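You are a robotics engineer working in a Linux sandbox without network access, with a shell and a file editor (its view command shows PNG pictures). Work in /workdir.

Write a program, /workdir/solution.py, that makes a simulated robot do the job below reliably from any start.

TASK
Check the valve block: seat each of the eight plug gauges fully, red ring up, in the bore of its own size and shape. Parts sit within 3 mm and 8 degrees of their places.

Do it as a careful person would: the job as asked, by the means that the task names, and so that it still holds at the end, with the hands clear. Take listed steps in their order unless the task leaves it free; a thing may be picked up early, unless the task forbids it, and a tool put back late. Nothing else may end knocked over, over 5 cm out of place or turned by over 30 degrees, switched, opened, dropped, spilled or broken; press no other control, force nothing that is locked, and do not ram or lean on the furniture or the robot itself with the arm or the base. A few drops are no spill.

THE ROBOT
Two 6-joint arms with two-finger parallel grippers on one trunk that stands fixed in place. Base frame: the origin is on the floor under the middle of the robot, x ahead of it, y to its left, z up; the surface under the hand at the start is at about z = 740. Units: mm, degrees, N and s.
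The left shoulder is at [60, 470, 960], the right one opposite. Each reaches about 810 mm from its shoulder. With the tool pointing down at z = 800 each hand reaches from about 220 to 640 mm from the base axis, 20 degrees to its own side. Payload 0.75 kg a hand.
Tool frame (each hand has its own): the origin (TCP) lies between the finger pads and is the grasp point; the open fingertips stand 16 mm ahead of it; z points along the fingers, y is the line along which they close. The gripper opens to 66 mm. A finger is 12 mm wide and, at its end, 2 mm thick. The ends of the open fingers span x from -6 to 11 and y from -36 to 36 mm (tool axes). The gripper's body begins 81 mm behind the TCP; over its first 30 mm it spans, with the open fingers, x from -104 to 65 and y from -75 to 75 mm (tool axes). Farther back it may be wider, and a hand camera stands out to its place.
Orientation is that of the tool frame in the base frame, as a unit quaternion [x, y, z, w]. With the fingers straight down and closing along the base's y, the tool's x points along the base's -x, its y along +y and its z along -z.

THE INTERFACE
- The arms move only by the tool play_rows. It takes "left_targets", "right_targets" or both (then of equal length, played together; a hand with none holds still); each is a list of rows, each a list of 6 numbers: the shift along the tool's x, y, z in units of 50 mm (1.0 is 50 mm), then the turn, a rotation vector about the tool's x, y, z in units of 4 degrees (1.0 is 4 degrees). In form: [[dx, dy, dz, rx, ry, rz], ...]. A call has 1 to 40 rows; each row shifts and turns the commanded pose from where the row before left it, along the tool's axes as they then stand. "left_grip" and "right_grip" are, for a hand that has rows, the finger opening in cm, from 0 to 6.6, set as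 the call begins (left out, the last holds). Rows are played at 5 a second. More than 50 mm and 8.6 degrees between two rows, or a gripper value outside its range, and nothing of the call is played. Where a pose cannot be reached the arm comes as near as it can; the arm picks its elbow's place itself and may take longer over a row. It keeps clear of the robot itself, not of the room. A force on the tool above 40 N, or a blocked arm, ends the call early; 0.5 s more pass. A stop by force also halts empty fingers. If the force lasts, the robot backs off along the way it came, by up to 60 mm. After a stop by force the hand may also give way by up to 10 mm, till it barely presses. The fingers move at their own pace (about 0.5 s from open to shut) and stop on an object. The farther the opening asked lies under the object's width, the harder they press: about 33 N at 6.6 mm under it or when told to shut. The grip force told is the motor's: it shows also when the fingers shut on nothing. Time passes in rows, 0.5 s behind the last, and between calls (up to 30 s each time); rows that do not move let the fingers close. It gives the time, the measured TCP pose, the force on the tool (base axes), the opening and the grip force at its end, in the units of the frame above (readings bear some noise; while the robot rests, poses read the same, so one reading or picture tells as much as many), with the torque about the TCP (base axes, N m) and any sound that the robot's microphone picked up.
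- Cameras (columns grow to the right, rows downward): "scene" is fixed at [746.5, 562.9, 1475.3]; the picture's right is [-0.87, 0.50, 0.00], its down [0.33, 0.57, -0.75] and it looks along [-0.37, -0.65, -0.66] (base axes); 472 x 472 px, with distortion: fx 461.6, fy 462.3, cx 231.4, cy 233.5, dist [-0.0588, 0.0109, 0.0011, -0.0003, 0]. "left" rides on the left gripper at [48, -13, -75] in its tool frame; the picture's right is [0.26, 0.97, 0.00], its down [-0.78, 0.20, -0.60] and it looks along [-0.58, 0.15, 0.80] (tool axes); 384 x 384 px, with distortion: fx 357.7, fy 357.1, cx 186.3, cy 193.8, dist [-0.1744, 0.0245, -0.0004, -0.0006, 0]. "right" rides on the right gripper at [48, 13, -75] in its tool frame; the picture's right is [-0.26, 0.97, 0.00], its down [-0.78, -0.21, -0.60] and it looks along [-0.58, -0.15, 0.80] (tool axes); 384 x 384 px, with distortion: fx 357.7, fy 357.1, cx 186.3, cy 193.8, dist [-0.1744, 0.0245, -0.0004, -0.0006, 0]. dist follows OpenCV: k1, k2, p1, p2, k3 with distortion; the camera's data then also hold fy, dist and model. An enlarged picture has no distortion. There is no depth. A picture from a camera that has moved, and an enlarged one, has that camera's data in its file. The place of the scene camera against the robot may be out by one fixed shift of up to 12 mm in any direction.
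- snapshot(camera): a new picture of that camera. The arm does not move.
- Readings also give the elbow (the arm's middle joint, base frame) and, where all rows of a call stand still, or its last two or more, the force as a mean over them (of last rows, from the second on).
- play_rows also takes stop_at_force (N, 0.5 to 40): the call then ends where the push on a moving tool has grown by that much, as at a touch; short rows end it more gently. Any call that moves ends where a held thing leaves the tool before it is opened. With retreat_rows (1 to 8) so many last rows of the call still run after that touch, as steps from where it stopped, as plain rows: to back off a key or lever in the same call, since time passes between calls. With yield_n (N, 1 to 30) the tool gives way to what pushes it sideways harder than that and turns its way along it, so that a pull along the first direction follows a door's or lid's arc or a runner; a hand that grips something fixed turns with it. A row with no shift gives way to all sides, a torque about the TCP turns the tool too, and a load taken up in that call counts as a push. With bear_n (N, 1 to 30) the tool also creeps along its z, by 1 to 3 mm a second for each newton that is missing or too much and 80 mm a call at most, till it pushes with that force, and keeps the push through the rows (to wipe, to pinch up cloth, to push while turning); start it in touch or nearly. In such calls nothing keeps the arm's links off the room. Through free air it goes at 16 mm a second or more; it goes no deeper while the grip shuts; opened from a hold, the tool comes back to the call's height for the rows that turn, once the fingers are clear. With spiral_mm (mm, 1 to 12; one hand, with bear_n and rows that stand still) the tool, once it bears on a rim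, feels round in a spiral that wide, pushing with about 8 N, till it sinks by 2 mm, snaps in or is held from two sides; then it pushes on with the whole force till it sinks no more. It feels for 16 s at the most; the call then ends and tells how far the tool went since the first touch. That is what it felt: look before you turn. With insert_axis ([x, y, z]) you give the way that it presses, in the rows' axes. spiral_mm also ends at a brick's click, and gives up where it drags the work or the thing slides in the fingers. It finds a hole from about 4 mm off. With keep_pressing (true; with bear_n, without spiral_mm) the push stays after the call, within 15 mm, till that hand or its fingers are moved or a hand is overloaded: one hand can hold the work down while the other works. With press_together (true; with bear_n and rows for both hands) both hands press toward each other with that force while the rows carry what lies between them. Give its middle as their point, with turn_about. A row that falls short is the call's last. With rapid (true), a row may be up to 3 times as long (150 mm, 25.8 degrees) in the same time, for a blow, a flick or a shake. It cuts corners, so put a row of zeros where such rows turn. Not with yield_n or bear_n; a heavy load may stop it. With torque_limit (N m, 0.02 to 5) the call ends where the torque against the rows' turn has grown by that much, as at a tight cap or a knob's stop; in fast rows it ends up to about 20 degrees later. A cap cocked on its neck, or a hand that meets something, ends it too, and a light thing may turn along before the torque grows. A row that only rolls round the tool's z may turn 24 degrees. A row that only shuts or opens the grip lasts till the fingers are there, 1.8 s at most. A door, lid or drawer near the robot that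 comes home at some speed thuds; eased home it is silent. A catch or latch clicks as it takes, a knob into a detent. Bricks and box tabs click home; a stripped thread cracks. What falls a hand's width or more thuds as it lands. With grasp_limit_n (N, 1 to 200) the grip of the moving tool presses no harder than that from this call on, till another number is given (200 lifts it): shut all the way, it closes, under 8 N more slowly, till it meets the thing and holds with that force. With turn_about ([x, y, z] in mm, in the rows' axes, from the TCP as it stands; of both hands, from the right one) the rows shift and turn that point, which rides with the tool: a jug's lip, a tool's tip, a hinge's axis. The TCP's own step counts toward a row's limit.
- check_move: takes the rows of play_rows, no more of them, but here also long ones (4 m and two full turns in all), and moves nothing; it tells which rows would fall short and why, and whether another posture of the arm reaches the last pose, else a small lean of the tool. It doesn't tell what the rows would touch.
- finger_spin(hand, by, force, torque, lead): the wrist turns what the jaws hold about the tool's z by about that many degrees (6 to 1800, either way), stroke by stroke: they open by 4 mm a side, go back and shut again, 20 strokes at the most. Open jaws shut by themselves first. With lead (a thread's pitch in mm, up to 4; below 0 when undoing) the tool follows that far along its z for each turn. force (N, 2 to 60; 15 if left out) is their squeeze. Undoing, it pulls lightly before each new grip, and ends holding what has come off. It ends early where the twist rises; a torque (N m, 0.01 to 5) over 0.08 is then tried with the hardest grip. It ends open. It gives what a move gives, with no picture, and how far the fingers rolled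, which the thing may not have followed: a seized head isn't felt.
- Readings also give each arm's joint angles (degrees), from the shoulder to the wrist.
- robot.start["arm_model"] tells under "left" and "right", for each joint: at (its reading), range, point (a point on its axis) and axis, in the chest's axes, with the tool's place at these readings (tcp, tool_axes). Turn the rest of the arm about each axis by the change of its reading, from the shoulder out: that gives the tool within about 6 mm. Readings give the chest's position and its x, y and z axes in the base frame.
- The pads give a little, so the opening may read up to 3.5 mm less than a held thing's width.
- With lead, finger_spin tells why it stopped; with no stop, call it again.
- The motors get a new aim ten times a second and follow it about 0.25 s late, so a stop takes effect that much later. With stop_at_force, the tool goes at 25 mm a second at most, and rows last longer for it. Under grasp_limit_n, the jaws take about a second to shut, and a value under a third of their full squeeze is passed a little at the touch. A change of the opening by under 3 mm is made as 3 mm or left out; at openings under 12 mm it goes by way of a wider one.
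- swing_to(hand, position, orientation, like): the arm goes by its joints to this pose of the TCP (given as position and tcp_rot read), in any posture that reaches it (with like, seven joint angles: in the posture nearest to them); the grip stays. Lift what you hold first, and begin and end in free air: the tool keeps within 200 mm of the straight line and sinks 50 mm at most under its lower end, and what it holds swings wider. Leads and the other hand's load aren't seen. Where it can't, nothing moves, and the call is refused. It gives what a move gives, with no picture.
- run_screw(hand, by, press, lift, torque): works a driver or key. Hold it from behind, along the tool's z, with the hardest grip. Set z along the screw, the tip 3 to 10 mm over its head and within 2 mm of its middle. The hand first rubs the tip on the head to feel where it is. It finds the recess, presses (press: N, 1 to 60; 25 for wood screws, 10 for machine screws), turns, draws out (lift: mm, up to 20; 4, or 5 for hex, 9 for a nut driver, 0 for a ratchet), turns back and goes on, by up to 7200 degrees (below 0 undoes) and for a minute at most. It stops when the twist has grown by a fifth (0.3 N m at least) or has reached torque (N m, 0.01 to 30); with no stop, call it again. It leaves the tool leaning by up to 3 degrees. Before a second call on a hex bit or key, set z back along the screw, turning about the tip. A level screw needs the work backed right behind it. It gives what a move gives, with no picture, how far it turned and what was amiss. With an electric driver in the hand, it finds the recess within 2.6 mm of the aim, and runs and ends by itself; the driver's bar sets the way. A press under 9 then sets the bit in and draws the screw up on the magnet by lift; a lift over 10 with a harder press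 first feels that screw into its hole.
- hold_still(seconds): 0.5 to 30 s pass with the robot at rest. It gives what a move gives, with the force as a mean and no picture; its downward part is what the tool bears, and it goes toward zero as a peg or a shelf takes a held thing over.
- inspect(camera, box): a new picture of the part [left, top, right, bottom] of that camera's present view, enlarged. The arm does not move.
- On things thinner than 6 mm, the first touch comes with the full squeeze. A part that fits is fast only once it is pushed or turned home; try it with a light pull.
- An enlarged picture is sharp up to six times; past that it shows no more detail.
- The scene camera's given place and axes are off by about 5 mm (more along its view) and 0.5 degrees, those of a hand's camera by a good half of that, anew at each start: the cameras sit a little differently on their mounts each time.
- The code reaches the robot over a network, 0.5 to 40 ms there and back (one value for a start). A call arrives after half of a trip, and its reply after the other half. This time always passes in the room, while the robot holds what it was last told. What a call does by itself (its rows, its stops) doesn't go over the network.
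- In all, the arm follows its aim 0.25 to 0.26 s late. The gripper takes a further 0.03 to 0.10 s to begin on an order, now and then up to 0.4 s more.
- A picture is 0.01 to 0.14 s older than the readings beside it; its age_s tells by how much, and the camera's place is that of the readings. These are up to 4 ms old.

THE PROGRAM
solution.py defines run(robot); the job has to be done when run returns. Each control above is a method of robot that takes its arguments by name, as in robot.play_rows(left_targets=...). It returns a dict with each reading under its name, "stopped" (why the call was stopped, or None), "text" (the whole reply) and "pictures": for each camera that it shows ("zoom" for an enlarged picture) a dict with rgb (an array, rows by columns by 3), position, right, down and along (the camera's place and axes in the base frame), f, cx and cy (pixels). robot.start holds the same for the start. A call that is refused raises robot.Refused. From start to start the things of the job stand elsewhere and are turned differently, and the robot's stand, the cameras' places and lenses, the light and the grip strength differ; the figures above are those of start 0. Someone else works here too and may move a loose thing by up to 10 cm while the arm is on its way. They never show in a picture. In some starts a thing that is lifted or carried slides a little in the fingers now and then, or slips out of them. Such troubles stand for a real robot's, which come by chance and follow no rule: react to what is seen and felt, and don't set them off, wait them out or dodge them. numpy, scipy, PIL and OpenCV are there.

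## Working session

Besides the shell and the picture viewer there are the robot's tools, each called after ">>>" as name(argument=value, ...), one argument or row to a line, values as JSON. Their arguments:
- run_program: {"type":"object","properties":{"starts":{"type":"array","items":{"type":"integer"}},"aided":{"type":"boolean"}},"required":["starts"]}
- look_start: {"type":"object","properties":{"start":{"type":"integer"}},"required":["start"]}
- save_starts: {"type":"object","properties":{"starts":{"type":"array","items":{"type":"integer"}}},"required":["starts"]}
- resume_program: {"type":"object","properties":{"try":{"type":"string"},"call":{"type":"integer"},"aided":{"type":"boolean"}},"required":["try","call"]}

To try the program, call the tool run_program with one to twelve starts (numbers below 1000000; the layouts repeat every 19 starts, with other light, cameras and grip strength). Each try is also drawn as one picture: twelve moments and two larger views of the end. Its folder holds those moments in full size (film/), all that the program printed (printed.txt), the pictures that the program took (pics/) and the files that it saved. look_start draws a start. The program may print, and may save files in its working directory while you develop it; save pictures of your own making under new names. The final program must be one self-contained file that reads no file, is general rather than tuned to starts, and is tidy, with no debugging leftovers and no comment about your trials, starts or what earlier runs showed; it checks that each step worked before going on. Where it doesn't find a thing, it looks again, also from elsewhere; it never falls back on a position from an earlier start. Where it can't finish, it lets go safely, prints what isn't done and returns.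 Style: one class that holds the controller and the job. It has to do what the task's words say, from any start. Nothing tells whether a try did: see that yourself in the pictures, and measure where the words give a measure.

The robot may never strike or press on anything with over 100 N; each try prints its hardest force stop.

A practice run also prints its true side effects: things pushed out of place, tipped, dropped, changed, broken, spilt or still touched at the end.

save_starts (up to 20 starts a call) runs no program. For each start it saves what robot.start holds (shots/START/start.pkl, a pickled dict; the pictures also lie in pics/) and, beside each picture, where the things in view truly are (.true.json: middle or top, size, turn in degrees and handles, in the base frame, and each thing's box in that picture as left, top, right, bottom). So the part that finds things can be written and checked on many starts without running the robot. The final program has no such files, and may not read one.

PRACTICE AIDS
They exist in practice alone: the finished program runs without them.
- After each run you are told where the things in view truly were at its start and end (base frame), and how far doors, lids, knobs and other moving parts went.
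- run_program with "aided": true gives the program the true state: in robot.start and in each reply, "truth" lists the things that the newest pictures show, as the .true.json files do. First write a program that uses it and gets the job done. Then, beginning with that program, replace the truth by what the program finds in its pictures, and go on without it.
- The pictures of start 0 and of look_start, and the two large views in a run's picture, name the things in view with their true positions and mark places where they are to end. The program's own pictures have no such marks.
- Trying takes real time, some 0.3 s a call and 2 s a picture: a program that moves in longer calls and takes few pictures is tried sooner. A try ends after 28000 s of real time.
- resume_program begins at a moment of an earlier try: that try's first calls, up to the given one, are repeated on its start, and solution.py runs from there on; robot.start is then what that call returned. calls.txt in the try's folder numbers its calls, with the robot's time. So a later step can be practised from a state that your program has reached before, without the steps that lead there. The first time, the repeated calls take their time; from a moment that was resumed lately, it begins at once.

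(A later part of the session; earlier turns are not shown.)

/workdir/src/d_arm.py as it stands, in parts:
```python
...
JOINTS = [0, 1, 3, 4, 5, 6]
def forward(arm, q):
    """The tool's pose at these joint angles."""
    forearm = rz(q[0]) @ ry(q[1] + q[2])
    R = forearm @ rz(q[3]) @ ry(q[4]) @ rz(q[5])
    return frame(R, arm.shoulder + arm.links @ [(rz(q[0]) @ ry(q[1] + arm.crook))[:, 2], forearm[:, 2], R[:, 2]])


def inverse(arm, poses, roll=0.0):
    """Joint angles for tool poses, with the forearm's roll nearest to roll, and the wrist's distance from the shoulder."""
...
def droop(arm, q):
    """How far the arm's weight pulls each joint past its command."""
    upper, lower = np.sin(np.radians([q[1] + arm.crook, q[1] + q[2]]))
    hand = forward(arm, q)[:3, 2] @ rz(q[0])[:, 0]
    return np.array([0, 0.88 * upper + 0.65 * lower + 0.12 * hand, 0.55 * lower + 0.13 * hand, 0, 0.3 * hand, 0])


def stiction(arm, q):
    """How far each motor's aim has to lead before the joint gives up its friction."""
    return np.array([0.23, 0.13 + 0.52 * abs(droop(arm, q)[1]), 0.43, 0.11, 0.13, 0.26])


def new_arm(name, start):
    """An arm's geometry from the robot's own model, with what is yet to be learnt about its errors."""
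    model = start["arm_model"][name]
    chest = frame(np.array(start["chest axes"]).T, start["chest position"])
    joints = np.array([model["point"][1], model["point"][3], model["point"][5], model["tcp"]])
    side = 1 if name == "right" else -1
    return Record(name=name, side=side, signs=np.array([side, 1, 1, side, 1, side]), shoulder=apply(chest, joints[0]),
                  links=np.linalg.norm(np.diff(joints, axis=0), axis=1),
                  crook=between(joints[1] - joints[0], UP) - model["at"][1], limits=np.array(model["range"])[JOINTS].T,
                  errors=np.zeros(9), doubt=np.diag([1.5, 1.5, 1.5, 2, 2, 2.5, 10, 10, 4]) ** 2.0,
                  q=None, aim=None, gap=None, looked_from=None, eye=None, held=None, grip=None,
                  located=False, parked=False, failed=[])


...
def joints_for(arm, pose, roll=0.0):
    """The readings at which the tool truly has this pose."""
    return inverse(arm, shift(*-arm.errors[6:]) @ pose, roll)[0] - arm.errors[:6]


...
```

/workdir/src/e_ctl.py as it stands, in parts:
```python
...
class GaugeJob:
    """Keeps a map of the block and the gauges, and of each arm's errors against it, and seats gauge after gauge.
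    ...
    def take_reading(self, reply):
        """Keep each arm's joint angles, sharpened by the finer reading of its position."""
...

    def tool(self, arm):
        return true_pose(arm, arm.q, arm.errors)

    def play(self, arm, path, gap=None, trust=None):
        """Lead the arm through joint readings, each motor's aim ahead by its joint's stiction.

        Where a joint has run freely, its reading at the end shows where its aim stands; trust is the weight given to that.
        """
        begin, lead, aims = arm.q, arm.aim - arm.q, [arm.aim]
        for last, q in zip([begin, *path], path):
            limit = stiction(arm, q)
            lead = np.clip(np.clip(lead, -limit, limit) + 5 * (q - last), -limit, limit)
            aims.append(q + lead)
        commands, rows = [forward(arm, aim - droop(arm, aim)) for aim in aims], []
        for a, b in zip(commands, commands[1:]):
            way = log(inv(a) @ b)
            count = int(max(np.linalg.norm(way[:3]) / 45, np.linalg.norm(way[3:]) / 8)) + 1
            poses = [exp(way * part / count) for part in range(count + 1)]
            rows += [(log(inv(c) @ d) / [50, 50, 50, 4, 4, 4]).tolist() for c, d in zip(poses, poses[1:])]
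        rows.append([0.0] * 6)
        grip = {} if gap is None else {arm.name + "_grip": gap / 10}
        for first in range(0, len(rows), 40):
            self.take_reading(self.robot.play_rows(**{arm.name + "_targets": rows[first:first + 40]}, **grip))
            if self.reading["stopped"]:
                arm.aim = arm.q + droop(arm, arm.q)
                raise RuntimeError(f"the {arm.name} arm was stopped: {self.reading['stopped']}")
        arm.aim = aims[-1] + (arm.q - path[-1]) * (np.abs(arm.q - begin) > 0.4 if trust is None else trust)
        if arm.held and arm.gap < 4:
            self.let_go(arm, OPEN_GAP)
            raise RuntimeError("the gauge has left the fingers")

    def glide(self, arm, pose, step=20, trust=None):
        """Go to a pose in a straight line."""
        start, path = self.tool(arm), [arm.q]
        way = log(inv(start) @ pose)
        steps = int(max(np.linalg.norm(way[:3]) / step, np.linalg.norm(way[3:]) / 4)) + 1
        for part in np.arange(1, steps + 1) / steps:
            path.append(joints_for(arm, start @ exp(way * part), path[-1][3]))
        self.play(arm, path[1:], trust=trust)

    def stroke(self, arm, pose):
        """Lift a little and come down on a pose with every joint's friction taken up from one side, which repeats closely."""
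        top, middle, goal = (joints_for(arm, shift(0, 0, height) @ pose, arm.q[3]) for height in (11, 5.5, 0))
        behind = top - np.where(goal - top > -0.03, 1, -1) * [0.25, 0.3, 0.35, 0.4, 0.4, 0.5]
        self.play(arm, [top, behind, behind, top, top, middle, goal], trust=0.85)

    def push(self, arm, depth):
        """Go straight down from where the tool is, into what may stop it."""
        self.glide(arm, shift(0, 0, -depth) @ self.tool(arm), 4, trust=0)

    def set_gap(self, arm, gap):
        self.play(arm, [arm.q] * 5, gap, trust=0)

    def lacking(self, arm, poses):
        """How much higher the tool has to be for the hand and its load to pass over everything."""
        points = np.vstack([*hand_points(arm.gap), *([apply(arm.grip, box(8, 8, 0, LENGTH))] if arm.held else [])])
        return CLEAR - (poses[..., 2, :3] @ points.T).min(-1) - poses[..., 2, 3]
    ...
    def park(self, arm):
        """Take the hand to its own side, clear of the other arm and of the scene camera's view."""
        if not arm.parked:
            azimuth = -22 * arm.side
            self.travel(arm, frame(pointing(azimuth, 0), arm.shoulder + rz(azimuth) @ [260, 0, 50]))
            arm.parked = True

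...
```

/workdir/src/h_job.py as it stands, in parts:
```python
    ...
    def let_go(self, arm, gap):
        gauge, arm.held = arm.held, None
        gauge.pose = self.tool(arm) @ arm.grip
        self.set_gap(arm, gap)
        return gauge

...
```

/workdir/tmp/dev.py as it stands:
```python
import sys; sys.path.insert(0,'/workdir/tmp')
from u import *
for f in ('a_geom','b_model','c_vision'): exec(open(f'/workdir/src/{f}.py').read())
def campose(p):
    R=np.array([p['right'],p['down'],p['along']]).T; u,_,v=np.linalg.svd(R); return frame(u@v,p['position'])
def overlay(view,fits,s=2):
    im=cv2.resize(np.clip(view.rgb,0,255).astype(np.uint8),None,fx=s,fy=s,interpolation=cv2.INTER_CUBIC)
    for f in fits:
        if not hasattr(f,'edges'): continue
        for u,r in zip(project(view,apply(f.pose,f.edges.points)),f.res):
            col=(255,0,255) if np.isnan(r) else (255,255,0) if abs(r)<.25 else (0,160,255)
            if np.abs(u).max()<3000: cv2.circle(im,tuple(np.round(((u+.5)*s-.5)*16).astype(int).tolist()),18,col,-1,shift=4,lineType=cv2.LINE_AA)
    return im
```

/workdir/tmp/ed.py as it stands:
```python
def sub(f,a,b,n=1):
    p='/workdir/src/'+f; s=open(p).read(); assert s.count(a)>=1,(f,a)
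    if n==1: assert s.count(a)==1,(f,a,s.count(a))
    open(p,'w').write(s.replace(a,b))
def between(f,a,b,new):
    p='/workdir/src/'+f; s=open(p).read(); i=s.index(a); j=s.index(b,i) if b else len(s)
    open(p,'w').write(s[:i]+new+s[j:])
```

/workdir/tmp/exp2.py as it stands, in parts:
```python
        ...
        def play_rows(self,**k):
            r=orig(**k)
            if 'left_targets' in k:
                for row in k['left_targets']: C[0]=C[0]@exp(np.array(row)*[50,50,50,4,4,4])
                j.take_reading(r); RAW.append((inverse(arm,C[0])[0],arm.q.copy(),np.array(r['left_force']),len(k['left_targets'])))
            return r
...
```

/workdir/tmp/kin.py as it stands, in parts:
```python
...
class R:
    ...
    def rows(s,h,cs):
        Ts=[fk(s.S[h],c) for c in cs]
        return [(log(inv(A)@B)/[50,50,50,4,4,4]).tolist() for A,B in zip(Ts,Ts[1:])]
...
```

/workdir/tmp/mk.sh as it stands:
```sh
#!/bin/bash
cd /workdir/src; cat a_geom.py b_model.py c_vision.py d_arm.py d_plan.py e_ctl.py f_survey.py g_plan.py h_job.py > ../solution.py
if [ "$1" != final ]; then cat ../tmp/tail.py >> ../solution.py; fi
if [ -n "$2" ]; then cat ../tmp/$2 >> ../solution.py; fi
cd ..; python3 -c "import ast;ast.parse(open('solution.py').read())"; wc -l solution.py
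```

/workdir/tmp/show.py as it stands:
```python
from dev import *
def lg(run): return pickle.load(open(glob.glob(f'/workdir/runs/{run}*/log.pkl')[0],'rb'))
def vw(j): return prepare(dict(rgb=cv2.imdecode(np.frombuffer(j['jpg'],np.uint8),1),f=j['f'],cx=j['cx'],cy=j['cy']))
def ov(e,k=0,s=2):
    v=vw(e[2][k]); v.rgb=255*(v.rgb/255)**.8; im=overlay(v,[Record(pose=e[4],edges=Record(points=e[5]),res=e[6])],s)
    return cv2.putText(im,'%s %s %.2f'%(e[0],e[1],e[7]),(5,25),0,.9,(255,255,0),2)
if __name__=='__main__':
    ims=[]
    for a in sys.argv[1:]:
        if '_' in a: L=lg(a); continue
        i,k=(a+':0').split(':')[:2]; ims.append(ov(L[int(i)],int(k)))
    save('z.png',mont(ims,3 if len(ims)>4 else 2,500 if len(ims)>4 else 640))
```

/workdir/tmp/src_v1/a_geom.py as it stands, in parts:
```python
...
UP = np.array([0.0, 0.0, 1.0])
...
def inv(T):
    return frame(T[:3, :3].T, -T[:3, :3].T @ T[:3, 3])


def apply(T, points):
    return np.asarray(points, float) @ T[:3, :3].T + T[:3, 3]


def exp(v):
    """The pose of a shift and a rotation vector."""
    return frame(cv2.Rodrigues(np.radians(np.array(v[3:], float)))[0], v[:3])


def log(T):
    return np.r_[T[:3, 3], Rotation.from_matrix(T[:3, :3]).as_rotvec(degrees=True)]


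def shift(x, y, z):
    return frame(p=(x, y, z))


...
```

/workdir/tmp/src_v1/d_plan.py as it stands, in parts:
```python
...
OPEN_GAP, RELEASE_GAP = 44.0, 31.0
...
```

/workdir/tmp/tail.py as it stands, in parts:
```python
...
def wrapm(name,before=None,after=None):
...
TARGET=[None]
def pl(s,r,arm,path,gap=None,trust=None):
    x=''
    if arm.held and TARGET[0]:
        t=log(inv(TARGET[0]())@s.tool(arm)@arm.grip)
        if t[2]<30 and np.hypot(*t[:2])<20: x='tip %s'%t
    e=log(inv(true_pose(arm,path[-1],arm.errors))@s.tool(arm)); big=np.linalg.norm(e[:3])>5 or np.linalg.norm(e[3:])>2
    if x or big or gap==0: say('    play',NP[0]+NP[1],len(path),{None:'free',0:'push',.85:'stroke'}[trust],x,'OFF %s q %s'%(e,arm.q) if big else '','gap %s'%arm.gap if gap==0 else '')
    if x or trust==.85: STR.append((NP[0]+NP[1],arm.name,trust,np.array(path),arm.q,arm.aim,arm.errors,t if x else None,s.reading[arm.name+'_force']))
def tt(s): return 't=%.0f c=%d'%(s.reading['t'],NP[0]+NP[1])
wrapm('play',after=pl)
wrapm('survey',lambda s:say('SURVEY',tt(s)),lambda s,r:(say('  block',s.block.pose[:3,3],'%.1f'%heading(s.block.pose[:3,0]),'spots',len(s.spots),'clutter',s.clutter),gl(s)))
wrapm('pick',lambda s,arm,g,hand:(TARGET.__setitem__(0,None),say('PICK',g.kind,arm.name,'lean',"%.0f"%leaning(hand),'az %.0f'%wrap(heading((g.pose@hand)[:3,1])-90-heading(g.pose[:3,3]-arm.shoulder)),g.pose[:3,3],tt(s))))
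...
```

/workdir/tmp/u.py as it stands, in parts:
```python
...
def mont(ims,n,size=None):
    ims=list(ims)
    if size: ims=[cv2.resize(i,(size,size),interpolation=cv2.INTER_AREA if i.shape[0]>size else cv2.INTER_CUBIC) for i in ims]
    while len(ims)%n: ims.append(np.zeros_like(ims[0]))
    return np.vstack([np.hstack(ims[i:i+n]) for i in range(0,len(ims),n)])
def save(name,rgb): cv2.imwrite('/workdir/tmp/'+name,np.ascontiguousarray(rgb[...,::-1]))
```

>>> run_program(
  starts=[16],
  aided=true,
)

```text
start 16: the program ran to its end; ended at 169 s after 183 calls; force stops 0; side effects: none; picture: runs/027_start16/film.png
truly, at the start (base frame, mm): square plug gauge middle [286.0, 273.0, 781.0], turned -125.0 degrees; small round plug gauge middle [533.0, 346.0, 781.0], turned -65.0 degrees; triangle plug gauge middle [598.0, 91.0, 781.0], turned -58.0 degrees; large round plug gauge middle [530.0, 147.0, 781.0], turned 25.0 degrees; medium round plug gauge middle [367.0, -124.0, 781.0], turned 117.0 degrees; flat plug gauge middle [330.0, 53.0, 781.0], turned -134.0 degrees; hexagon plug gauge middle [644.0, 179.0, 781.0], turned -79.0 degrees; half round plug gauge middle [626.0, 31.0, 781.0], turned 62.0 degrees; gauge holder middle [458.0, -67.0, 748.0], turned -90.0 degrees; valve block middle [448.0, 88.0, 753.0], turned -90.0 degrees; gauge holder middle [458.0, 243.0, 748.0], turned -90.0 degrees; brown mailer right inner wall middle [390.0, 470.0, 741.0], turned to 0.0 degrees (shut 90.0, open 0.0); gauge block case middle [553.0, 428.0, 752.0], turned -4.0 degrees; brown mailer right wall top middle [390.0, 497.0, 741.0], turned to 0.0 degrees (shut 90.0, open 0.0); brown mailer right outer wall middle [390.0, 525.0, 741.0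], turned to -0.0 degrees (shut 90.0, open 0.0); brown mailer right back ear middle [466.0, 530.0, 741.0], turned to 0.0 degrees (shut 90.0, open 0.0)
truly, at the end (base frame, mm): square plug gauge middle [286.0, 273.0, 781.0], turned -125.0 degrees; small round plug gauge middle [533.0, 346.0, 781.0], turned -65.0 degrees; triangle plug gauge middle [598.0, 91.0, 781.0], turned -58.0 degrees; large round plug gauge middle [530.0, 147.0, 781.0], turned 25.0 degrees; medium round plug gauge middle [367.0, -124.0, 781.0], turned 117.0 degrees; flat plug gauge middle [330.0, 53.0, 781.0], turned -134.0 degrees; hexagon plug gauge middle [644.0, 179.0, 781.0], turned -79.0 degrees; half round plug gauge middle [626.0, 31.0, 781.0], turned 62.0 degrees; valve block middle [448.0, 88.0, 753.0], turned -90.0 degrees; gauge holder middle [458.0, 243.0, 748.0], turned -90.0 degrees; gauge holder middle [458.0, -67.0, 748.0], turned -90.0 degrees; brown mailer right inner wall middle [390.0, 470.0, 741.0], turned to 0.0 degrees (shut 90.0, open 0.0); gauge block case middle [553.0, 428.0, 752.0], turned -4.0 degrees; vee block middle [758.0, 68.0, 757.0], turned -86.0 degrees; brown mailer right wall top middle [390.0, 497.0, 741.0], turned to 0.0 degrees (shut 90.0, open 0.0); vee block middle [763.0, -22.0, 757.0], turned -97.0 degrees
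truly, parts that move: brown mailer right inner wall turns from 90 (shut) to 0 (open) degrees: 0 at the start, 0 to 0 on the way, 0 at the end; brown mailer right wall top turns from 90 (shut) to 0 (open) degrees: 0 at the start, 0 to 0 on the way, 0 at the end; brown mailer right outer wall turns from 90 (shut) to 0 (open) degrees: -0 at the start, -0 to -0 on the way, -0 at the end; brown mailer right back ear turns from 90 (shut) to 0 (open) degrees: 0 at the start, 0 to 0 on the way, 0 at the end; brown mailer right front ear turns from 90 (shut) to 0 (open) degrees: -0 at the start, -0 to -0 on the way, -0 at the end
like t 2.2 mean [-0.48 -0.36 -0.36 -0.13  0.03 -0.01  0.19 -0.01  0.05] sd [0.37 0.39 0.2  0.07 0.09 0.2  0.15 0.26 0.17]
plain t 2.2 mean [-0.46 -0.37  0.16 -0.14  0.   -0.06  0.25  0.07 -0.02] sd [0.5  0.37 0.42 0.04 0.11 0.21 0.11 0.22 0.19]
like1 t 1.5 mean [-1.11 -0.6   0.05 -0.21 -0.06  0.08  0.24 -0.01  0.1 ] sd [0.18 0.3  0.27 0.02 0.1  0.18 0.11 0.19 0.13]
rows t 2.1 mean [-0.06  0.05  0.02  0.   -0.02  0.04 -0.01 -0.02  0.05] sd [1.49 0.96 0.91 0.13 0.33 0.6  0.19 0.47 0.21]
like t 2.2 mean [-0.97 -0.4   0.06 -0.1  -0.05  0.06 -0.04  0.    0.14] sd [0.41 0.36 0.28 0.04 0.07 0.16 0.11 0.17 0.16]
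plain t 2.2 mean [-1.15 -0.45  0.09 -0.1  -0.07  0.08 -0.09 -0.01  0.12] sd [0.42 0.3  0.2  0.05 0.11 0.18 0.11 0.21 0.14]
like1 t 1.5 mean [-1.25 -0.94  0.45 -0.17 -0.09  0.06 -0.05 -0.02  0.09] sd [0.16 0.19 0.24 0.05 0.05 0.08 0.13 0.1  0.18]
rows t 2.1 mean [-0.01  0.07  0.07 -0.01 -0.   -0.01  0.02  0.03 -0.01] sd [1.09 1.05 1.31 0.1  0.19 0.41 0.18 0.37 0.27]
t: 168.8
left_position: [371.5, 112.5, 881.0]
left_tcp_rot: [0.269, 0.959, -0.032, 0.086]
left_force: [-0.1, -1.4, 3.2]
left_wrist_torque: [0.06, 0.13, -0.05]
left_finger_gap: 66.1
left_gripper_force: 0.1
left_joint angles: [50.0, 22.9, 0.0, 94.0, -3.1, 53.0, 20.2]
left_elbow: [169.8, 339.1, 1213.0]
```

```bash
cd /workdir/tmp; python3 - <<'E'
from ed import *
between('e_ctl.py','    def stroke(self','    def push(self','''    def stroke(self, arm, pose):
        """Lift a little and come down on a pose with every joint's friction taken up from one side, which repeats closely.

        What the joints still miss goes into the trim for the next stroke.
        """
        top, goal = (joints_for(arm, shift(0, 0, height) @ pose, arm.q[3]) for height in (11, 0))
        way, limit = np.where(goal - top > -0.03, 1, -1), stiction(arm, goal)
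        for aim in (top - way * (limit + 0.4), goal + way * limit):
            q, like = aim - droop(arm, aim) + arm.trim * way + arm.offset, np.zeros(7)
            command, like[JOINTS] = forward(arm, q), q * arm.signs
            self.take_move(arm, self.robot.swing_to(hand=arm.name, position=command[:3, 3].tolist(), like=like.tolist(),
                                                    orientation=Rotation.from_matrix(command[:3, :3]).as_quat().tolist()))
        miss = 0.85 * (arm.q - goal)
        arm.aim, arm.offset = aim + miss, arm.offset - np.clip(miss, -0.5, 0.5)

''')
sub('e_ctl.py',''' + arm.trim * way + arm.offset''',''' + arm.trim''')
sub('e_ctl.py','''arm.aim, arm.offset = aim + miss, arm.offset -''','''arm.aim, arm.trim = aim + miss, arm.trim -''')
sub('e_ctl.py','''            self.take_reading(self.robot.play_rows(**{arm.name + "_targets": rows[first:first + 40]}, **grip))
            if self.reading["stopped"]:
                arm.aim = arm.q + droop(arm, arm.q)
                raise RuntimeError(f"the {arm.name} arm was stopped: {self.reading['stopped']}")
        arm.aim = aims[-1] + (arm.q - path[-1]) * (np.abs(arm.q - begin) > 0.4 if trust is None else trust)
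        if arm.held and arm.gap < 4:
            self.let_go(arm, OPEN_GAP)
            raise RuntimeError("the gauge has left the fingers")
''','''            self.take_move(arm, self.robot.play_rows(**{arm.name + "_targets": rows[first:first + 40]}, **grip))
        arm.aim = aims[-1] + (arm.q - path[-1]) * (free & (np.abs(arm.q - begin) > 0.4))
''')
sub('e_ctl.py','''    def tool(self, arm):''','''    def take_move(self, arm, reply):
        """Take the readings after a move, and make sure that it ran through and that a held gauge is still there."""
        self.take_reading(reply)
        if reply["stopped"]:
            arm.aim = arm.q + droop(arm, arm.q)
            raise RuntimeError(f"the {arm.name} arm was stopped: {reply['stopped']}")
        if arm.held and arm.gap < 4:
            self.let_go(arm, OPEN_GAP)
            raise RuntimeError("the gauge has left the fingers")

    def tool(self, arm):''')
sub('e_ctl.py','gap=None, trust=None):','gap=None, free=True):')
sub('e_ctl.py','''shows where its aim stands; trust is the weight given to that.''','''shows where its aim stands.''')
sub('e_ctl.py','step=20, trust=None):','step=20, free=True):')
sub('e_ctl.py','trust=trust','free=free')
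sub('e_ctl.py','trust=0','free=False',2)
sub('h_job.py','trust=0','free=False',2)
sub('d_arm.py','q=None, aim=None,','trim=np.zeros(6), q=None, aim=None,')
s=open('tail.py').read()
s=s.replace("def pl(s,r,arm,path,gap=None,trust=None):\n","def pl(s,r,arm,path,gap=None,free=True,trust=None):\n    if trust is None and not free: trust=0\n")
s=s.replace("wrapm('play',after=pl)","wrapm('play',after=pl)\nwrapm('stroke',after=lambda s,r,arm,pose:pl(s,r,arm,[joints_for(arm,pose,arm.q[3])],trust=.85))")
open('tail.py','w').write(s)
E
cat > exp6.py <<'E'
def run(robot):
    j=J[0]=GaugeJob(robot); arm=j.arms[0]; rng=np.random.default_rng(0)
    j.park(j.arms[1]); np.set_printoptions(precision=2)
    def sw(q):
        C=forward(arm,q); L=np.zeros(7); L[JOINTS]=q*arm.signs
        j.take_reading(robot.swing_to(hand='left',position=C[:3,3].tolist(),orientation=Rotation.from_matrix(C[:3,:3]).as_quat().tolist(),like=L.tolist()))
    for q0 in ([-43.63,45.23,66.28,-15.31,48.77,38.4],[-50,25,95,3,50,-20],[-45,58,40,0,55,10]):
        P=forward(arm,np.array(q0)); P[2,3]=880; tip=apply(inv(P),P[:3,3]-68*UP)
        sw(inverse(arm,P)[0]); S=[]
        for mode in('rows2.5','rows7.5','swing2.5','swing7.5'):
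            E=[]; d=float(mode[-3:])
            for n in range(9):
                T=shift(*rng.uniform(-1,1,3))@P@exp([0,0,0,*rng.uniform(-.3,.3,3)])
                j.stroke(arm,T); a=apply(j.tool(arm),tip); S.append(a-apply(T,tip))
                if mode[0]=='r': j.push(arm,d)
                else:
                    aim=arm.aim+joints_for(arm,shift(0,0,-d)@j.tool(arm),arm.q[3])-arm.q; sw(aim-droop(arm,aim)+arm.trim)
                E.append(apply(j.tool(arm),tip)-a)
            E=np.array(E); print(mode,'mean',E.mean(0),'sd',E.std(0))
        S=np.array(S); print('first',S[0],S[1],'rest',S[2:].mean(0),S[2:].std(0),'trim',arm.trim)
E
cd ..; tmp/mk.sh dev exp6.py
```

```text
1463 solution.py
```

>>> run_program(
  starts=[16],
  aided=true,
)

```text
start 16: the program ran to its end; ended at 267 s after 328 calls; force stops 0; side effects: none; picture: runs/028_start16/film.png
truly, at the start (base frame, mm): square plug gauge middle [286.0, 273.0, 781.0], turned -125.0 degrees; small round plug gauge middle [533.0, 346.0, 781.0], turned -65.0 degrees; triangle plug gauge middle [598.0, 91.0, 781.0], turned -58.0 degrees; large round plug gauge middle [530.0, 147.0, 781.0], turned 25.0 degrees; medium round plug gauge middle [367.0, -124.0, 781.0], turned 117.0 degrees; flat plug gauge middle [330.0, 53.0, 781.0], turned -134.0 degrees; hexagon plug gauge middle [644.0, 179.0, 781.0], turned -79.0 degrees; half round plug gauge middle [626.0, 31.0, 781.0], turned 62.0 degrees; gauge holder middle [458.0, -67.0, 748.0], turned -90.0 degrees; valve block middle [448.0, 88.0, 753.0], turned -90.0 degrees; gauge holder middle [458.0, 243.0, 748.0], turned -90.0 degrees; brown mailer right inner wall middle [390.0, 470.0, 741.0], turned to 0.0 degrees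 (shut 90.0, open 0.0); gauge block case middle [553.0, 428.0, 752.0], turned -4.0 degrees; brown mailer right wall top middle [390.0, 497.0, 741.0], turned to 0.0 degrees (shut 90.0, open 0.0); brown mailer right outer wall middle [390.0, 525.0, 741.0], turned to -0.0 degrees (shut 90.0, open 0.0); brown mailer right back ear middle [466.0, 530.0, 741.0], turned to 0.0 degrees (shut 90.0, open 0.0)
truly, at the end (base frame, mm): square plug gauge middle [286.0, 273.0, 781.0], turned -125.0 degrees; small round plug gauge middle [533.0, 346.0, 781.0], turned -65.0 degrees; triangle plug gauge middle [598.0, 91.0, 781.0], turned -58.0 degrees; large round plug gauge middle [530.0, 147.0, 781.0], turned 25.0 degrees; medium round plug gauge middle [367.0, -124.0, 781.0], turned 117.0 degrees; flat plug gauge middle [330.0, 53.0, 781.0], turned -134.0 degrees; hexagon plug gauge middle [644.0, 179.0, 781.0], turned -79.0 degrees; half round plug gauge middle [626.0, 31.0, 781.0], turned 62.0 degrees; gauge holder middle [458.0, -67.0, 748.0], turned -90.0 degrees; valve block middle [448.0, 88.0, 753.0], turned -90.0 degrees; vee block middle [763.0, -22.0, 757.0], turned -97.0 degrees; vee block middle [758.0, 68.0, 757.0], turned -86.0 degrees; gauge holder middle [458.0, 243.0, 748.0], turned -90.0 degrees; setting ring middle [857.0, -41.0, 750.0], turned -97.0 degrees; setting ring middle [863.0, 46.0, 749.0], turned -69.0 degrees; setting ring middle [851.0, 129.0, 748.0], turned -86.0 degrees
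truly, parts that move: brown mailer right inner wall turns from 90 (shut) to 0 (open) degrees: 0 at the start, 0 to 0 on the way, 0 at the end; brown mailer right wall top turns from 90 (shut) to 0 (open) degrees: 0 at the start, 0 to 0 on the way, 0 at the end; brown mailer right outer wall turns from 90 (shut) to 0 (open) degrees: -0 at the start, -0 to -0 on the way, -0 at the end; brown mailer right back ear turns from 90 (shut) to 0 (open) degrees: 0 at the start, 0 to 0 on the way, 0 at the end; brown mailer right front ear turns from 90 (shut) to 0 (open) degrees: -0 at the start, -0 to -0 on the way, -0 at the end
rows2.5 mean [ 0.09  0.58 -3.64] sd [0.7  0.67 1.3 ]
rows7.5 mean [ 0.01  0.39 -8.17] sd [0.37 0.34 0.67]
swing2.5 mean [ 0.29  0.36 -2.88] sd [0.29 0.27 0.29]
swing7.5 mean [ 0.31  0.29 -7.97] sd [0.3  0.16 0.42]
first [-1.07 -0.93  0.02] [-0.    0.56  0.12] rest [ 0.01  0.   -0.  ] [0.45 0.34 0.44] trim [ 0.22  0.17 -0.31 -0.36  0.31 -0.08]
rows2.5 mean [ 0.28  1.   -3.37] sd [0.41 0.61 0.68]
rows7.5 mean [ 0.24  0.66 -8.55] sd [0.57 0.38 0.42]
swing2.5 mean [ 0.17  0.62 -2.85] sd [0.4  0.35 0.46]
swing7.5 mean [ 0.38  0.46 -8.37] sd [0.34 0.38 0.22]
first [-0.77 -1.28  0.49] [-0.3  -0.02  0.27] rest [-0.01  0.   -0.01] [0.32 0.29 0.33] trim [ 0.25  0.11 -0.09 -0.06  0.03  0.12]
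rows2.5 mean [ 0.54  0.77 -3.4 ] sd [0.31 0.5  0.63]
rows7.5 mean [ 0.59  1.01 -9.13] sd [0.45 0.56 0.82]
swing2.5 mean [ 0.6   0.64 -3.3 ] sd [0.61 0.51 1.48]
swing7.5 mean [ 0.69  0.83 -7.84] sd [0.41 0.25 0.97]
first [ 1.11  1.34 -0.76] [-0.45 -0.2   0.41] rest [ 0.   -0.02  0.07] [0.36 0.37 0.61] trim [ 0.24  0.17 -0.33 -0.21  0.18  0.18]
```

```bash
cd /workdir/tmp; cat > exp6.py <<'E'
def run(robot):
    j=J[0]=GaugeJob(robot); arm=j.arms[0]; rng=np.random.default_rng(0)
    j.park(j.arms[1]); np.set_printoptions(precision=2)
    def sw(q):
        C=forward(arm,q); L=np.zeros(7); L[JOINTS]=q*arm.signs
        j.take_reading(robot.swing_to(hand='left',position=C[:3,3].tolist(),orientation=Rotation.from_matrix(C[:3,:3]).as_quat().tolist(),like=L.tolist()))
    for q0 in ([-43.63,45.23,66.28,-15.31,48.77,38.4],[-50,25,95,3,50,-20],[-45,58,40,0,55,10]):
        P=forward(arm,np.array(q0)); P[2,3]=880; tip=apply(inv(P),P[:3,3]-68*UP)
        sw(inverse(arm,P)[0])
        for mode in('hold rows','hold swing','relax rows','relax swing'):
            E=[]; d=3.5
            for n in range(9):
                T=shift(*rng.uniform(-1,1,3))@P@exp([0,0,0,*rng.uniform(-.3,.3,3)])
                j.stroke(arm,T); a=b=apply(j.tool(arm),tip)
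                if mode[0]=='h': j.take_reading(robot.hold_still(seconds=.5)); b=apply(j.tool(arm),tip)
                q1=arm.q; goal=joints_for(arm,shift(0,0,-d)@j.tool(arm),arm.q[3]); aim=arm.aim+goal-arm.q
                if mode[0]=='r': aim[0]-=.15
                if 'swing' in mode: sw(aim-droop(arm,aim)+arm.trim)
                else:
                    r=log(inv(forward(arm,arm.aim-droop(arm,arm.aim)))@forward(arm,aim-droop(arm,aim)))/[50,50,50,4,4,4]
                    j.take_reading(robot.play_rows(left_targets=[r.tolist(),[0]*6]))
                E.append(np.r_[b-a,apply(j.tool(arm),tip)-b,(arm.q-goal)[:3]])
            E=np.array(E); print(mode,'mean',E.mean(0),'sd',E.std(0)[3:6])
E
cd ..; tmp/mk.sh dev exp6.py
```

```text
1466 solution.py
```

>>> run_program(
  starts=[16],
  aided=true,
)

```text
start 16: the program ran to its end; ended at 315 s after 382 calls; force stops 0; side effects: none; picture: runs/029_start16/film.png
truly, at the start (base frame, mm): square plug gauge middle [286.0, 273.0, 781.0], turned -125.0 degrees; small round plug gauge middle [533.0, 346.0, 781.0], turned -65.0 degrees; triangle plug gauge middle [598.0, 91.0, 781.0], turned -58.0 degrees; large round plug gauge middle [530.0, 147.0, 781.0], turned 25.0 degrees; medium round plug gauge middle [367.0, -124.0, 781.0], turned 117.0 degrees; flat plug gauge middle [330.0, 53.0, 781.0], turned -134.0 degrees; hexagon plug gauge middle [644.0, 179.0, 781.0], turned -79.0 degrees; half round plug gauge middle [626.0, 31.0, 781.0], turned 62.0 degrees; gauge holder middle [458.0, -67.0, 748.0], turned -90.0 degrees; valve block middle [448.0, 88.0, 753.0], turned -90.0 degrees; gauge holder middle [458.0, 243.0, 748.0], turned -90.0 degrees; brown mailer right inner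 wall middle [390.0, 470.0, 741.0], turned to 0.0 degrees (shut 90.0, open 0.0); gauge block case middle [553.0, 428.0, 752.0], turned -4.0 degrees; brown mailer right wall top middle [390.0, 497.0, 741.0], turned to 0.0 degrees (shut 90.0, open 0.0); brown mailer right outer wall middle [390.0, 525.0, 741.0], turned to -0.0 degrees (shut 90.0, open 0.0); brown mailer right back ear middle [466.0, 530.0, 741.0], turned to 0.0 degrees (shut 90.0, open 0.0)
truly, at the end (base frame, mm): square plug gauge middle [286.0, 273.0, 781.0], turned -125.0 degrees; small round plug gauge middle [533.0, 346.0, 781.0], turned -65.0 degrees; triangle plug gauge middle [598.0, 91.0, 781.0], turned -58.0 degrees; large round plug gauge middle [530.0, 147.0, 781.0], turned 25.0 degrees; medium round plug gauge middle [367.0, -124.0, 781.0], turned 117.0 degrees; flat plug gauge middle [330.0, 53.0, 781.0], turned -134.0 degrees; hexagon plug gauge middle [644.0, 179.0, 781.0], turned -79.0 degrees; half round plug gauge middle [626.0, 31.0, 781.0], turned 62.0 degrees; gauge holder middle [458.0, -67.0, 748.0], turned -90.0 degrees; valve block middle [448.0, 88.0, 753.0], turned -90.0 degrees; vee block middle [763.0, -22.0, 757.0], turned -97.0 degrees; vee block middle [758.0, 68.0, 757.0], turned -86.0 degrees; gauge holder middle [458.0, 243.0, 748.0], turned -90.0 degrees; setting ring middle [857.0, -41.0, 750.0], turned -97.0 degrees; setting ring middle [863.0, 46.0, 749.0], turned -69.0 degrees; setting ring middle [851.0, 129.0, 748.0], turned -86.0 degrees
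truly, parts that move: brown mailer right inner wall turns from 90 (shut) to 0 (open) degrees: 0 at the start, 0 to 0 on the way, 0 at the end; brown mailer right wall top turns from 90 (shut) to 0 (open) degrees: 0 at the start, 0 to 0 on the way, 0 at the end; brown mailer right outer wall turns from 90 (shut) to 0 (open) degrees: -0 at the start, -0 to -0 on the way, -0 at the end; brown mailer right back ear turns from 90 (shut) to 0 (open) degrees: 0 at the start, 0 to 0 on the way, 0 at the end; brown mailer right front ear turns from 90 (shut) to 0 (open) degrees: -0 at the start, -0 to -0 on the way, -0 at the end
hold rows mean [ 0.04  1.03 -1.97  0.44 -0.01 -2.7   0.02 -0.03 -0.09] sd [0.84 0.64 1.29]
hold swing mean [ 0.04  0.64 -1.31  0.1  -0.03 -2.67  0.01 -0.05 -0.07] sd [0.26 0.13 0.43]
relax rows mean [ 0.    0.    0.   -0.07  0.39 -4.85  0.04  0.11  0.04] sd [0.63 0.59 1.09]
relax swing mean [ 0.    0.    0.   -0.08  0.82 -4.18  0.05 -0.    0.11] sd [0.77 0.39 0.64]
hold rows mean [ 0.16  0.69 -1.38  0.22 -0.24 -2.85  0.   -0.02 -0.11] sd [0.35 0.51 0.51]
hold swing mean [ 0.17  0.84 -1.16  0.24 -0.13 -3.08  0.01  0.   -0.09] sd [0.3  0.34 0.65]
relax rows mean [ 0.    0.    0.    0.31  0.65 -4.33  0.05  0.12 -0.03] sd [0.6  0.55 0.38]
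relax swing mean [ 0.    0.    0.    0.21  0.68 -4.07  0.04  0.05  0.02] sd [0.52 0.5  0.33]
hold rows mean [ 0.33  1.1  -2.32  0.29 -0.03 -2.69  0.01  0.07 -0.28] sd [0.31 0.37 1.2 ]
hold swing mean [ 0.51  1.07 -1.54  0.2  -0.08 -2.82  0.01  0.06 -0.24] sd [0.3  0.21 0.56]
relax rows mean [ 0.    0.    0.    0.63  0.63 -4.75  0.04  0.1   0.03] sd [0.25 0.3  0.72]
relax swing mean [ 0.    0.    0.    0.73  1.08 -4.45  0.06  0.12 -0.09] sd [0.24 0.62 1.24]
```

```bash
cd /workdir/tmp; cat > exp6.py <<'E'
def run(robot):
    j=J[0]=GaugeJob(robot); arm=j.arms[0]; rng=np.random.default_rng(0)
    j.park(j.arms[1]); np.set_printoptions(precision=2)
    def sw(q):
        q=q-droop(arm,q); C=forward(arm,q); L=np.zeros(7); L[JOINTS]=q*arm.signs
        j.take_reading(robot.swing_to(hand='left',position=C[:3,3].tolist(),orientation=Rotation.from_matrix(C[:3,:3]).as_quat().tolist(),like=L.tolist()))
    def hold(t=.5): j.take_reading(robot.hold_still(seconds=t))
    for q0 in ([-43.63,45.23,66.28,-15.31,48.77,38.4],[-50,25,95,3,50,-20],[-45,58,40,0,55,10]):
        P=forward(arm,np.array(q0)); P[2,3]=880; tip=apply(inv(P),P[:3,3]-68*UP)
        sw(inverse(arm,P)[0])
        for mode in('2','2h','3','3h'):
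            E=[]
            for n in range(9):
                T=shift(*rng.uniform(-1,1,3))@P@exp([0,0,0,*rng.uniform(-.3,.3,3)])
                goal,top=inverse(arm,T)[0],inverse(arm,shift(0,0,11)@T)[0]; s=np.where(goal-top>-.03,1,-1); lead=s*stiction(arm,goal)
                sw(top-lead-s*.4)
                if 'h' in mode: hold()
                if '3' in mode: sw(top+lead)
                sw(goal+lead); hold(); a=apply(j.tool(arm),tip); hold(); b=apply(j.tool(arm),tip)
                sw(lead+inverse(arm,shift(0,0,-(3.5 if n%2 else 7))@T)[0]); hold()
                E.append(np.r_[a-apply(T,tip),b-a,(apply(j.tool(arm),tip)-b)[:2]])
            E=np.array(E); print(mode,'mean',E.mean(0),'sd',E.std(0)[[0,1,2,6,7]])
E
cd ..; tmp/mk.sh dev exp6.py
```

```text
1465 solution.py
```

>>> run_program(
  starts=[16],
  aided=true,
)

```text
start 16: the program ran to its end; ended at 668 s after 760 calls; force stops 0; side effects: none; picture: runs/030_start16/film.png
truly, at the start (base frame, mm): square plug gauge middle [286.0, 273.0, 781.0], turned -125.0 degrees; small round plug gauge middle [533.0, 346.0, 781.0], turned -65.0 degrees; triangle plug gauge middle [598.0, 91.0, 781.0], turned -58.0 degrees; large round plug gauge middle [530.0, 147.0, 781.0], turned 25.0 degrees; medium round plug gauge middle [367.0, -124.0, 781.0], turned 117.0 degrees; flat plug gauge middle [330.0, 53.0, 781.0], turned -134.0 degrees; hexagon plug gauge middle [644.0, 179.0, 781.0], turned -79.0 degrees; half round plug gauge middle [626.0, 31.0, 781.0], turned 62.0 degrees; gauge holder middle [458.0, -67.0, 748.0], turned -90.0 degrees; valve block middle [448.0, 88.0, 753.0], turned -90.0 degrees; gauge holder middle [458.0, 243.0, 748.0], turned -90.0 degrees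; brown mailer right inner wall middle [390.0, 470.0, 741.0], turned to 0.0 degrees (shut 90.0, open 0.0); gauge block case middle [553.0, 428.0, 752.0], turned -4.0 degrees; brown mailer right wall top middle [390.0, 497.0, 741.0], turned to 0.0 degrees (shut 90.0, open 0.0); brown mailer right outer wall middle [390.0, 525.0, 741.0], turned to -0.0 degrees (shut 90.0, open 0.0); brown mailer right back ear middle [466.0, 530.0, 741.0], turned to 0.0 degrees (shut 90.0, open 0.0)
truly, at the end (base frame, mm): square plug gauge middle [286.0, 273.0, 781.0], turned -125.0 degrees; small round plug gauge middle [533.0, 346.0, 781.0], turned -65.0 degrees; triangle plug gauge middle [598.0, 91.0, 781.0], turned -58.0 degrees; large round plug gauge middle [530.0, 147.0, 781.0], turned 25.0 degrees; medium round plug gauge middle [367.0, -124.0, 781.0], turned 117.0 degrees; flat plug gauge middle [330.0, 53.0, 781.0], turned -134.0 degrees; hexagon plug gauge middle [644.0, 179.0, 781.0], turned -79.0 degrees; half round plug gauge middle [626.0, 31.0, 781.0], turned 62.0 degrees; gauge holder middle [458.0, -67.0, 748.0], turned -90.0 degrees; valve block middle [448.0, 88.0, 753.0], turned -90.0 degrees; vee block middle [763.0, -22.0, 757.0], turned -97.0 degrees; vee block middle [758.0, 68.0, 757.0], turned -86.0 degrees; gauge holder middle [458.0, 243.0, 748.0], turned -90.0 degrees; setting ring middle [857.0, -41.0, 750.0], turned -97.0 degrees; setting ring middle [863.0, 46.0, 749.0], turned -69.0 degrees; setting ring middle [851.0, 129.0, 748.0], turned -86.0 degrees
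truly, parts that move: brown mailer right inner wall turns from 90 (shut) to 0 (open) degrees: 0 at the start, 0 to 0 on the way, 0 at the end; brown mailer right wall top turns from 90 (shut) to 0 (open) degrees: 0 at the start, 0 to 0 on the way, 0 at the end; brown mailer right outer wall turns from 90 (shut) to 0 (open) degrees: -0 at the start, -0 to -0 on the way, -0 at the end; brown mailer right back ear turns from 90 (shut) to 0 (open) degrees: 0 at the start, 0 to 0 on the way, 0 at the end; brown mailer right front ear turns from 90 (shut) to 0 (open) degrees: -0 at the start, -0 to -0 on the way, -0 at the end
2 mean [-0.87 -0.05 -1.3   0.    0.13 -0.27  0.2   0.22] sd [0.42 0.25 0.4  0.29 0.14]
2h mean [-0.6  -0.19 -0.72 -0.    0.17 -0.28 -0.01  0.24] sd [0.43 0.31 0.45 0.26 0.33]
3 mean [-0.65 -0.16 -0.75  0.02  0.09 -0.31  0.07  0.13] sd [0.35 0.25 0.41 0.2  0.17]
3h mean [-0.52 -0.19 -0.53 -0.04  0.18 -0.37  0.13  0.11] sd [0.19 0.28 0.41 0.29 0.21]
2 mean [-1.09 -0.03 -0.85 -0.04  0.2  -0.18  0.27 -0.1 ] sd [0.28 0.52 0.61 0.34 0.45]
2h mean [-1.16 -0.43 -0.53 -0.01  0.22 -0.2   0.21 -0.15] sd [0.44 0.32 0.35 0.3  0.39]
3 mean [-0.94 -0.03 -0.42 -0.08  0.2  -0.26  0.28 -0.27] sd [0.25 0.34 0.21 0.24 0.24]
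3h mean [-0.99 -0.18 -0.38 -0.1   0.23 -0.21  0.25  0.02] sd [0.43 0.38 0.25 0.12 0.36]
2 mean [-1.33 -0.44 -2.11 -0.07  0.27 -0.39  0.54 -0.18] sd [0.33 0.49 0.99 0.4  0.4 ]
2h mean [-1.18 -0.09 -2.17  0.03  0.14 -0.28  0.54 -0.23] sd [0.49 0.41 1.11 0.39 0.42]
3 mean [-1.07 -0.28 -1.49 -0.05  0.27 -0.6   0.51 -0.16] sd [0.57 0.43 0.72 0.35 0.31]
3h mean [-0.89 -0.47 -1.21 -0.    0.17 -0.24  0.    0.35] sd [0.47 0.54 0.7  0.5  0.51]
```

```bash
cd /workdir/tmp; python3 - <<'E'
from ed import *
between('e_ctl.py','    def stroke(self','    def set_gap(self','''    def swing(self, arm, *aims):
        """Set the motors' aims one after the other, more exactly than rows do, and let the arm settle."""
        for arm.aim in aims:
            q, like = arm.aim - droop(arm, arm.aim) + arm.trim, np.zeros(7)
            command, like[JOINTS] = forward(arm, q), q * arm.signs
            self.take_move(arm, self.robot.swing_to(hand=arm.name, position=command[:3, 3].tolist(), like=like.tolist(),
                                                    orientation=Rotation.from_matrix(command[:3, :3]).as_quat().tolist()))
        self.take_move(arm, self.robot.hold_still(seconds=0.5))

    def stroke(self, arm, pose):
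        """Lift a little and come down on a pose with every joint's friction taken up from one side, which repeats closely.

        What the joints still miss goes into the trim for the next stroke.
        """
        top, goal = (joints_for(arm, shift(0, 0, height) @ pose, arm.q[3]) for height in (11, 0))
        way = np.where(goal - top > -0.03, 1, -1)
        lead = way * stiction(arm, goal)
        self.swing(arm, top - lead - 0.4 * way, top + lead, goal + lead)
        miss = np.clip(0.75 * (arm.q - goal), -0.6, 0.6)
        arm.aim, arm.trim = arm.aim + miss, arm.trim - miss

    def push(self, arm, depth):
        """Go on straight down from the end of a stroke."""
        self.swing(arm, arm.aim + joints_for(arm, shift(0, 0, -depth) @ self.tool(arm), arm.q[3]) - arm.q)

''')
s=open('tail.py').read()
s=s.replace("wrapm('play',after=pl)","wrapm('play',after=pl)\nwrapm('push',after=lambda s,r,arm,d:pl(s,r,arm,[arm.q],trust=0))")
open('tail.py','w').write(s)
E
cd ..; awk '/^SURVEY/{n++} n==3' runs/026_start16/trace.txt | cut -c1-130 | head -20; awk '/^PICK None/{f=1} f' runs/026_start1/trace.txt | grep -v sits | cut -c1-190 | head -30; grep -B12 "doesn't get" runs/026_start14/trace.txt | cut -c1-150
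```

```text
SURVEY t=616 c=605
    #347 find_block block n265 s0.17 c0.00 [ -3.9  12.3 -10.6  -2.1   2.7  -0.2]
    #348 find_block block n286 s0.20 c0.00 [-1.9  5.9 -8.7  0.9  4.   1.6]
    #349 find_block block n324 s0.11 c0.00 [ 1.3 -0.4 -3.6  1.  -3.7 -0.7]
    #350 find_block block n312 s0.17 c0.00 [ 1.2 -3.7 -2.   1.  -1.  -2.1]
    play 614 6 free  OFF [-3.6 -3.4 -2.3  0.1 -0.2  0.4] q [-33.6  -5.2  95.5  -1.9  91.2   7.7] 
    #351 find_block block n283 s0.16 c0.00 [-1.5  0.   4.8 -0.3 -1.8 -0.5]
    #352 find_block block n292 s0.13 c0.00 [-4.   1.7  8.4  0.5 -0.7 -0.9]
    play 618 6 free  OFF [2.2 1.8 5.1 0.1 1.  0. ] q [-7.7 -4.9 96.6 -1.8 91.   8.2] 
    #353 find_block block n0 s0.00 c0.00 [0. 0. 0. 0. 0. 0.]
    #354 find_block block n314 s0.05 c0.00 [12.1 -6.7 18.6  0.7 -0.5  3.7]
    #355 find_block block n436 s0.14 c0.00 [-0.7 -1.5  1.2  2.7 -0.  -1.3]
    #356 find_block block n448 s0.14 c0.33 [-4.7 -4.5  7.6  1.8 -2.  -0.7]
    #357 find_block block n0 s0.00 c0.00 [0. 0. 0. 0. 0. 0.]
    #358 find_block block n0 s0.00 c0.00 [0. 0. 0. 0. 0. 0.]
    #359 find_block block n0 s0.00 c0.00 [0. 0. 0. 0. 0. 0.]
    #360 find_block block n0 s0.00 c0.00 [0. 0. 0. 0. 0. 0.]
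!! survey the block doesn't show
PICK None right lean 65 az 157 [ 629.  -228.6  747. ] t=366 c=364
    #233 look_at_gauge None n132 s0.89 c0.89 [-1.6  1.4  0.3  1.   0.   0. ]
    #234 look_at_gauge None n120 s0.83 c0.83 [-0.6 -0.1  0.1 -0.1  0.   0. ]
    play 371 6 free  OFF [11.6 -7.  -7.1  0.9  1.6  0. ] q [  24.5   42.    91.1   21.5   14.2 -166.2] 
    #235 look_at_gauge None n132 s0.83 c0.83 [-0.1  0.1  0.2  0.1  0.5  0. ]
    play 373 7 stroke  OFF [ 7.5 -6.3 -4.6  0.6  1.2 -0.5] q [  24.9   42.2   91.7   20.5   13.3 -165.6] 
!! play the right arm was stopped: stopped in row 8 (right hand): the force on the tool passed its limit at 40 N (the readings are from after the stop); the commanded pose is now the measure
SURVEY t=384 c=375
    play 376 9 free  OFF [ 7.2 -4.1 -8.4  0.6  1.5  0.1] q [  24.8   28.5   91.2   10.4   26.8 -154.3] 
    #236 find_block block n373 s0.67 c0.00 [-2.6  0.4  1.4  0.3 -0.  -0.1]
    #244 add_gauge None n132 s0.74 c0.74 [ 4.1  3.5  0.8 -0.1  0.3  0. ]
  block [ 452.4 -119.4  766. ] 0.0 spots 12 clutter []
  G None [ 587.9 -228.2  747.1] tilt 90 margin 0.00 truth WRONG flat [ 0.5 -4.8 -4.9] yaw -90 tilt 90
SURVEY t=394 c=388
    #245 find_block block n350 s0.68 c0.00 [-2.7 -0.   1.   0.3 -0.1 -0. ]
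    #253 add_gauge None n132 s0.73 c0.73 [ 3.8  5.1  1.9 -0.1  0.3 -0. ]
  block [ 452.4 -119.4  766. ] 0.0 spots 12 clutter []
  G None [ 587.9 -227.9  747.4] tilt 90 margin 0.00 truth WRONG flat [ 0.5 -4.4 -4.6] yaw -90 tilt 90
END t=394 c=399 pictures 231 cpu 28
  -> released
PICK large round left lean 25 az -3 [492.8   2.  740. ] t=280 c=241
    #174 look_at_gauge None n110 s0.79 c0.79 [ 1.2 -1.6 -1.3  0.8  0.6  0. ]
    #175 rate_kinds large round n233 s0.76 c0.83 [-0.4  0.3  1.3 -0.8 -0.6  0. ]
    #176 rate_kinds hexagon n243 s0.45 c0.77 [ 0.  -0.  -0.2  0.2  0.1 -2.7]
    #177 rate_kinds half round n213 s0.48 c0.80 [-0.  -0.   0.  -0.   0.1 -3.9]
    #178 look_at_gauge None n87 s0.77 c0.77 [-0.9  0.2  1.7  0.   0.2  0. ]
    #179 look_at_gauge large round n155 s0.92 c0.92 [-0.  -0.  -0.1  0.   0.  -0. ]
    play 249 5 free  OFF [-3.6  2.8 -3.1 -0.3 -0.3  0. ] q [-50.1  54.1  53.8   5.6  46.2   2.4] 
    #180 look_at_gauge None n108 s0.72 c0.72 [ 0.5 -0.2 -0.2  0.2  0.  -0. ]
    #181 look_at_gauge large round n205 s0.82 c0.84 [-0.  -0.1  0.3 -0.2 -0.1 -0. ]
    play 254 7 stroke  OFF [4.8 1.  2.  0.1 0.6 0.1] q [-50.1  54.1  55.3   4.8  45.6   3.3] 
!! pick the hand doesn't get to the gauge
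```

```bash
cd /workdir/tmp; ls ../runs/026_start1/film; grep -n "^37[0-6] " ../runs/026_start1/calls.txt; python3 - <<'E'
from show import *
L=lg('026_start1'); ims=[ov(L[i]) for i in (233,234,235,244)]
L=lg('026_start16'); ims+=[ov(L[i]) for i in (347,348)]
save('z.png',mont(ims,3,450))
E
```

```text
00_0s.png
01_33s.png
02_50s.png
03_72s.png
04_95s.png
05_122s.png
06_147s.png
07_184s.png
08_228s.png
09_284s.png
10_336s.png
11_396s.png
370:370 375.4 s inspect
371:371 377.4 s play_rows
372:372 377.4 s inspect
373:373 379.6 s play_rows
374:374 381.7 s play_rows
375:375 383.9 s play_rows
376:376 386.5 s play_rows
```

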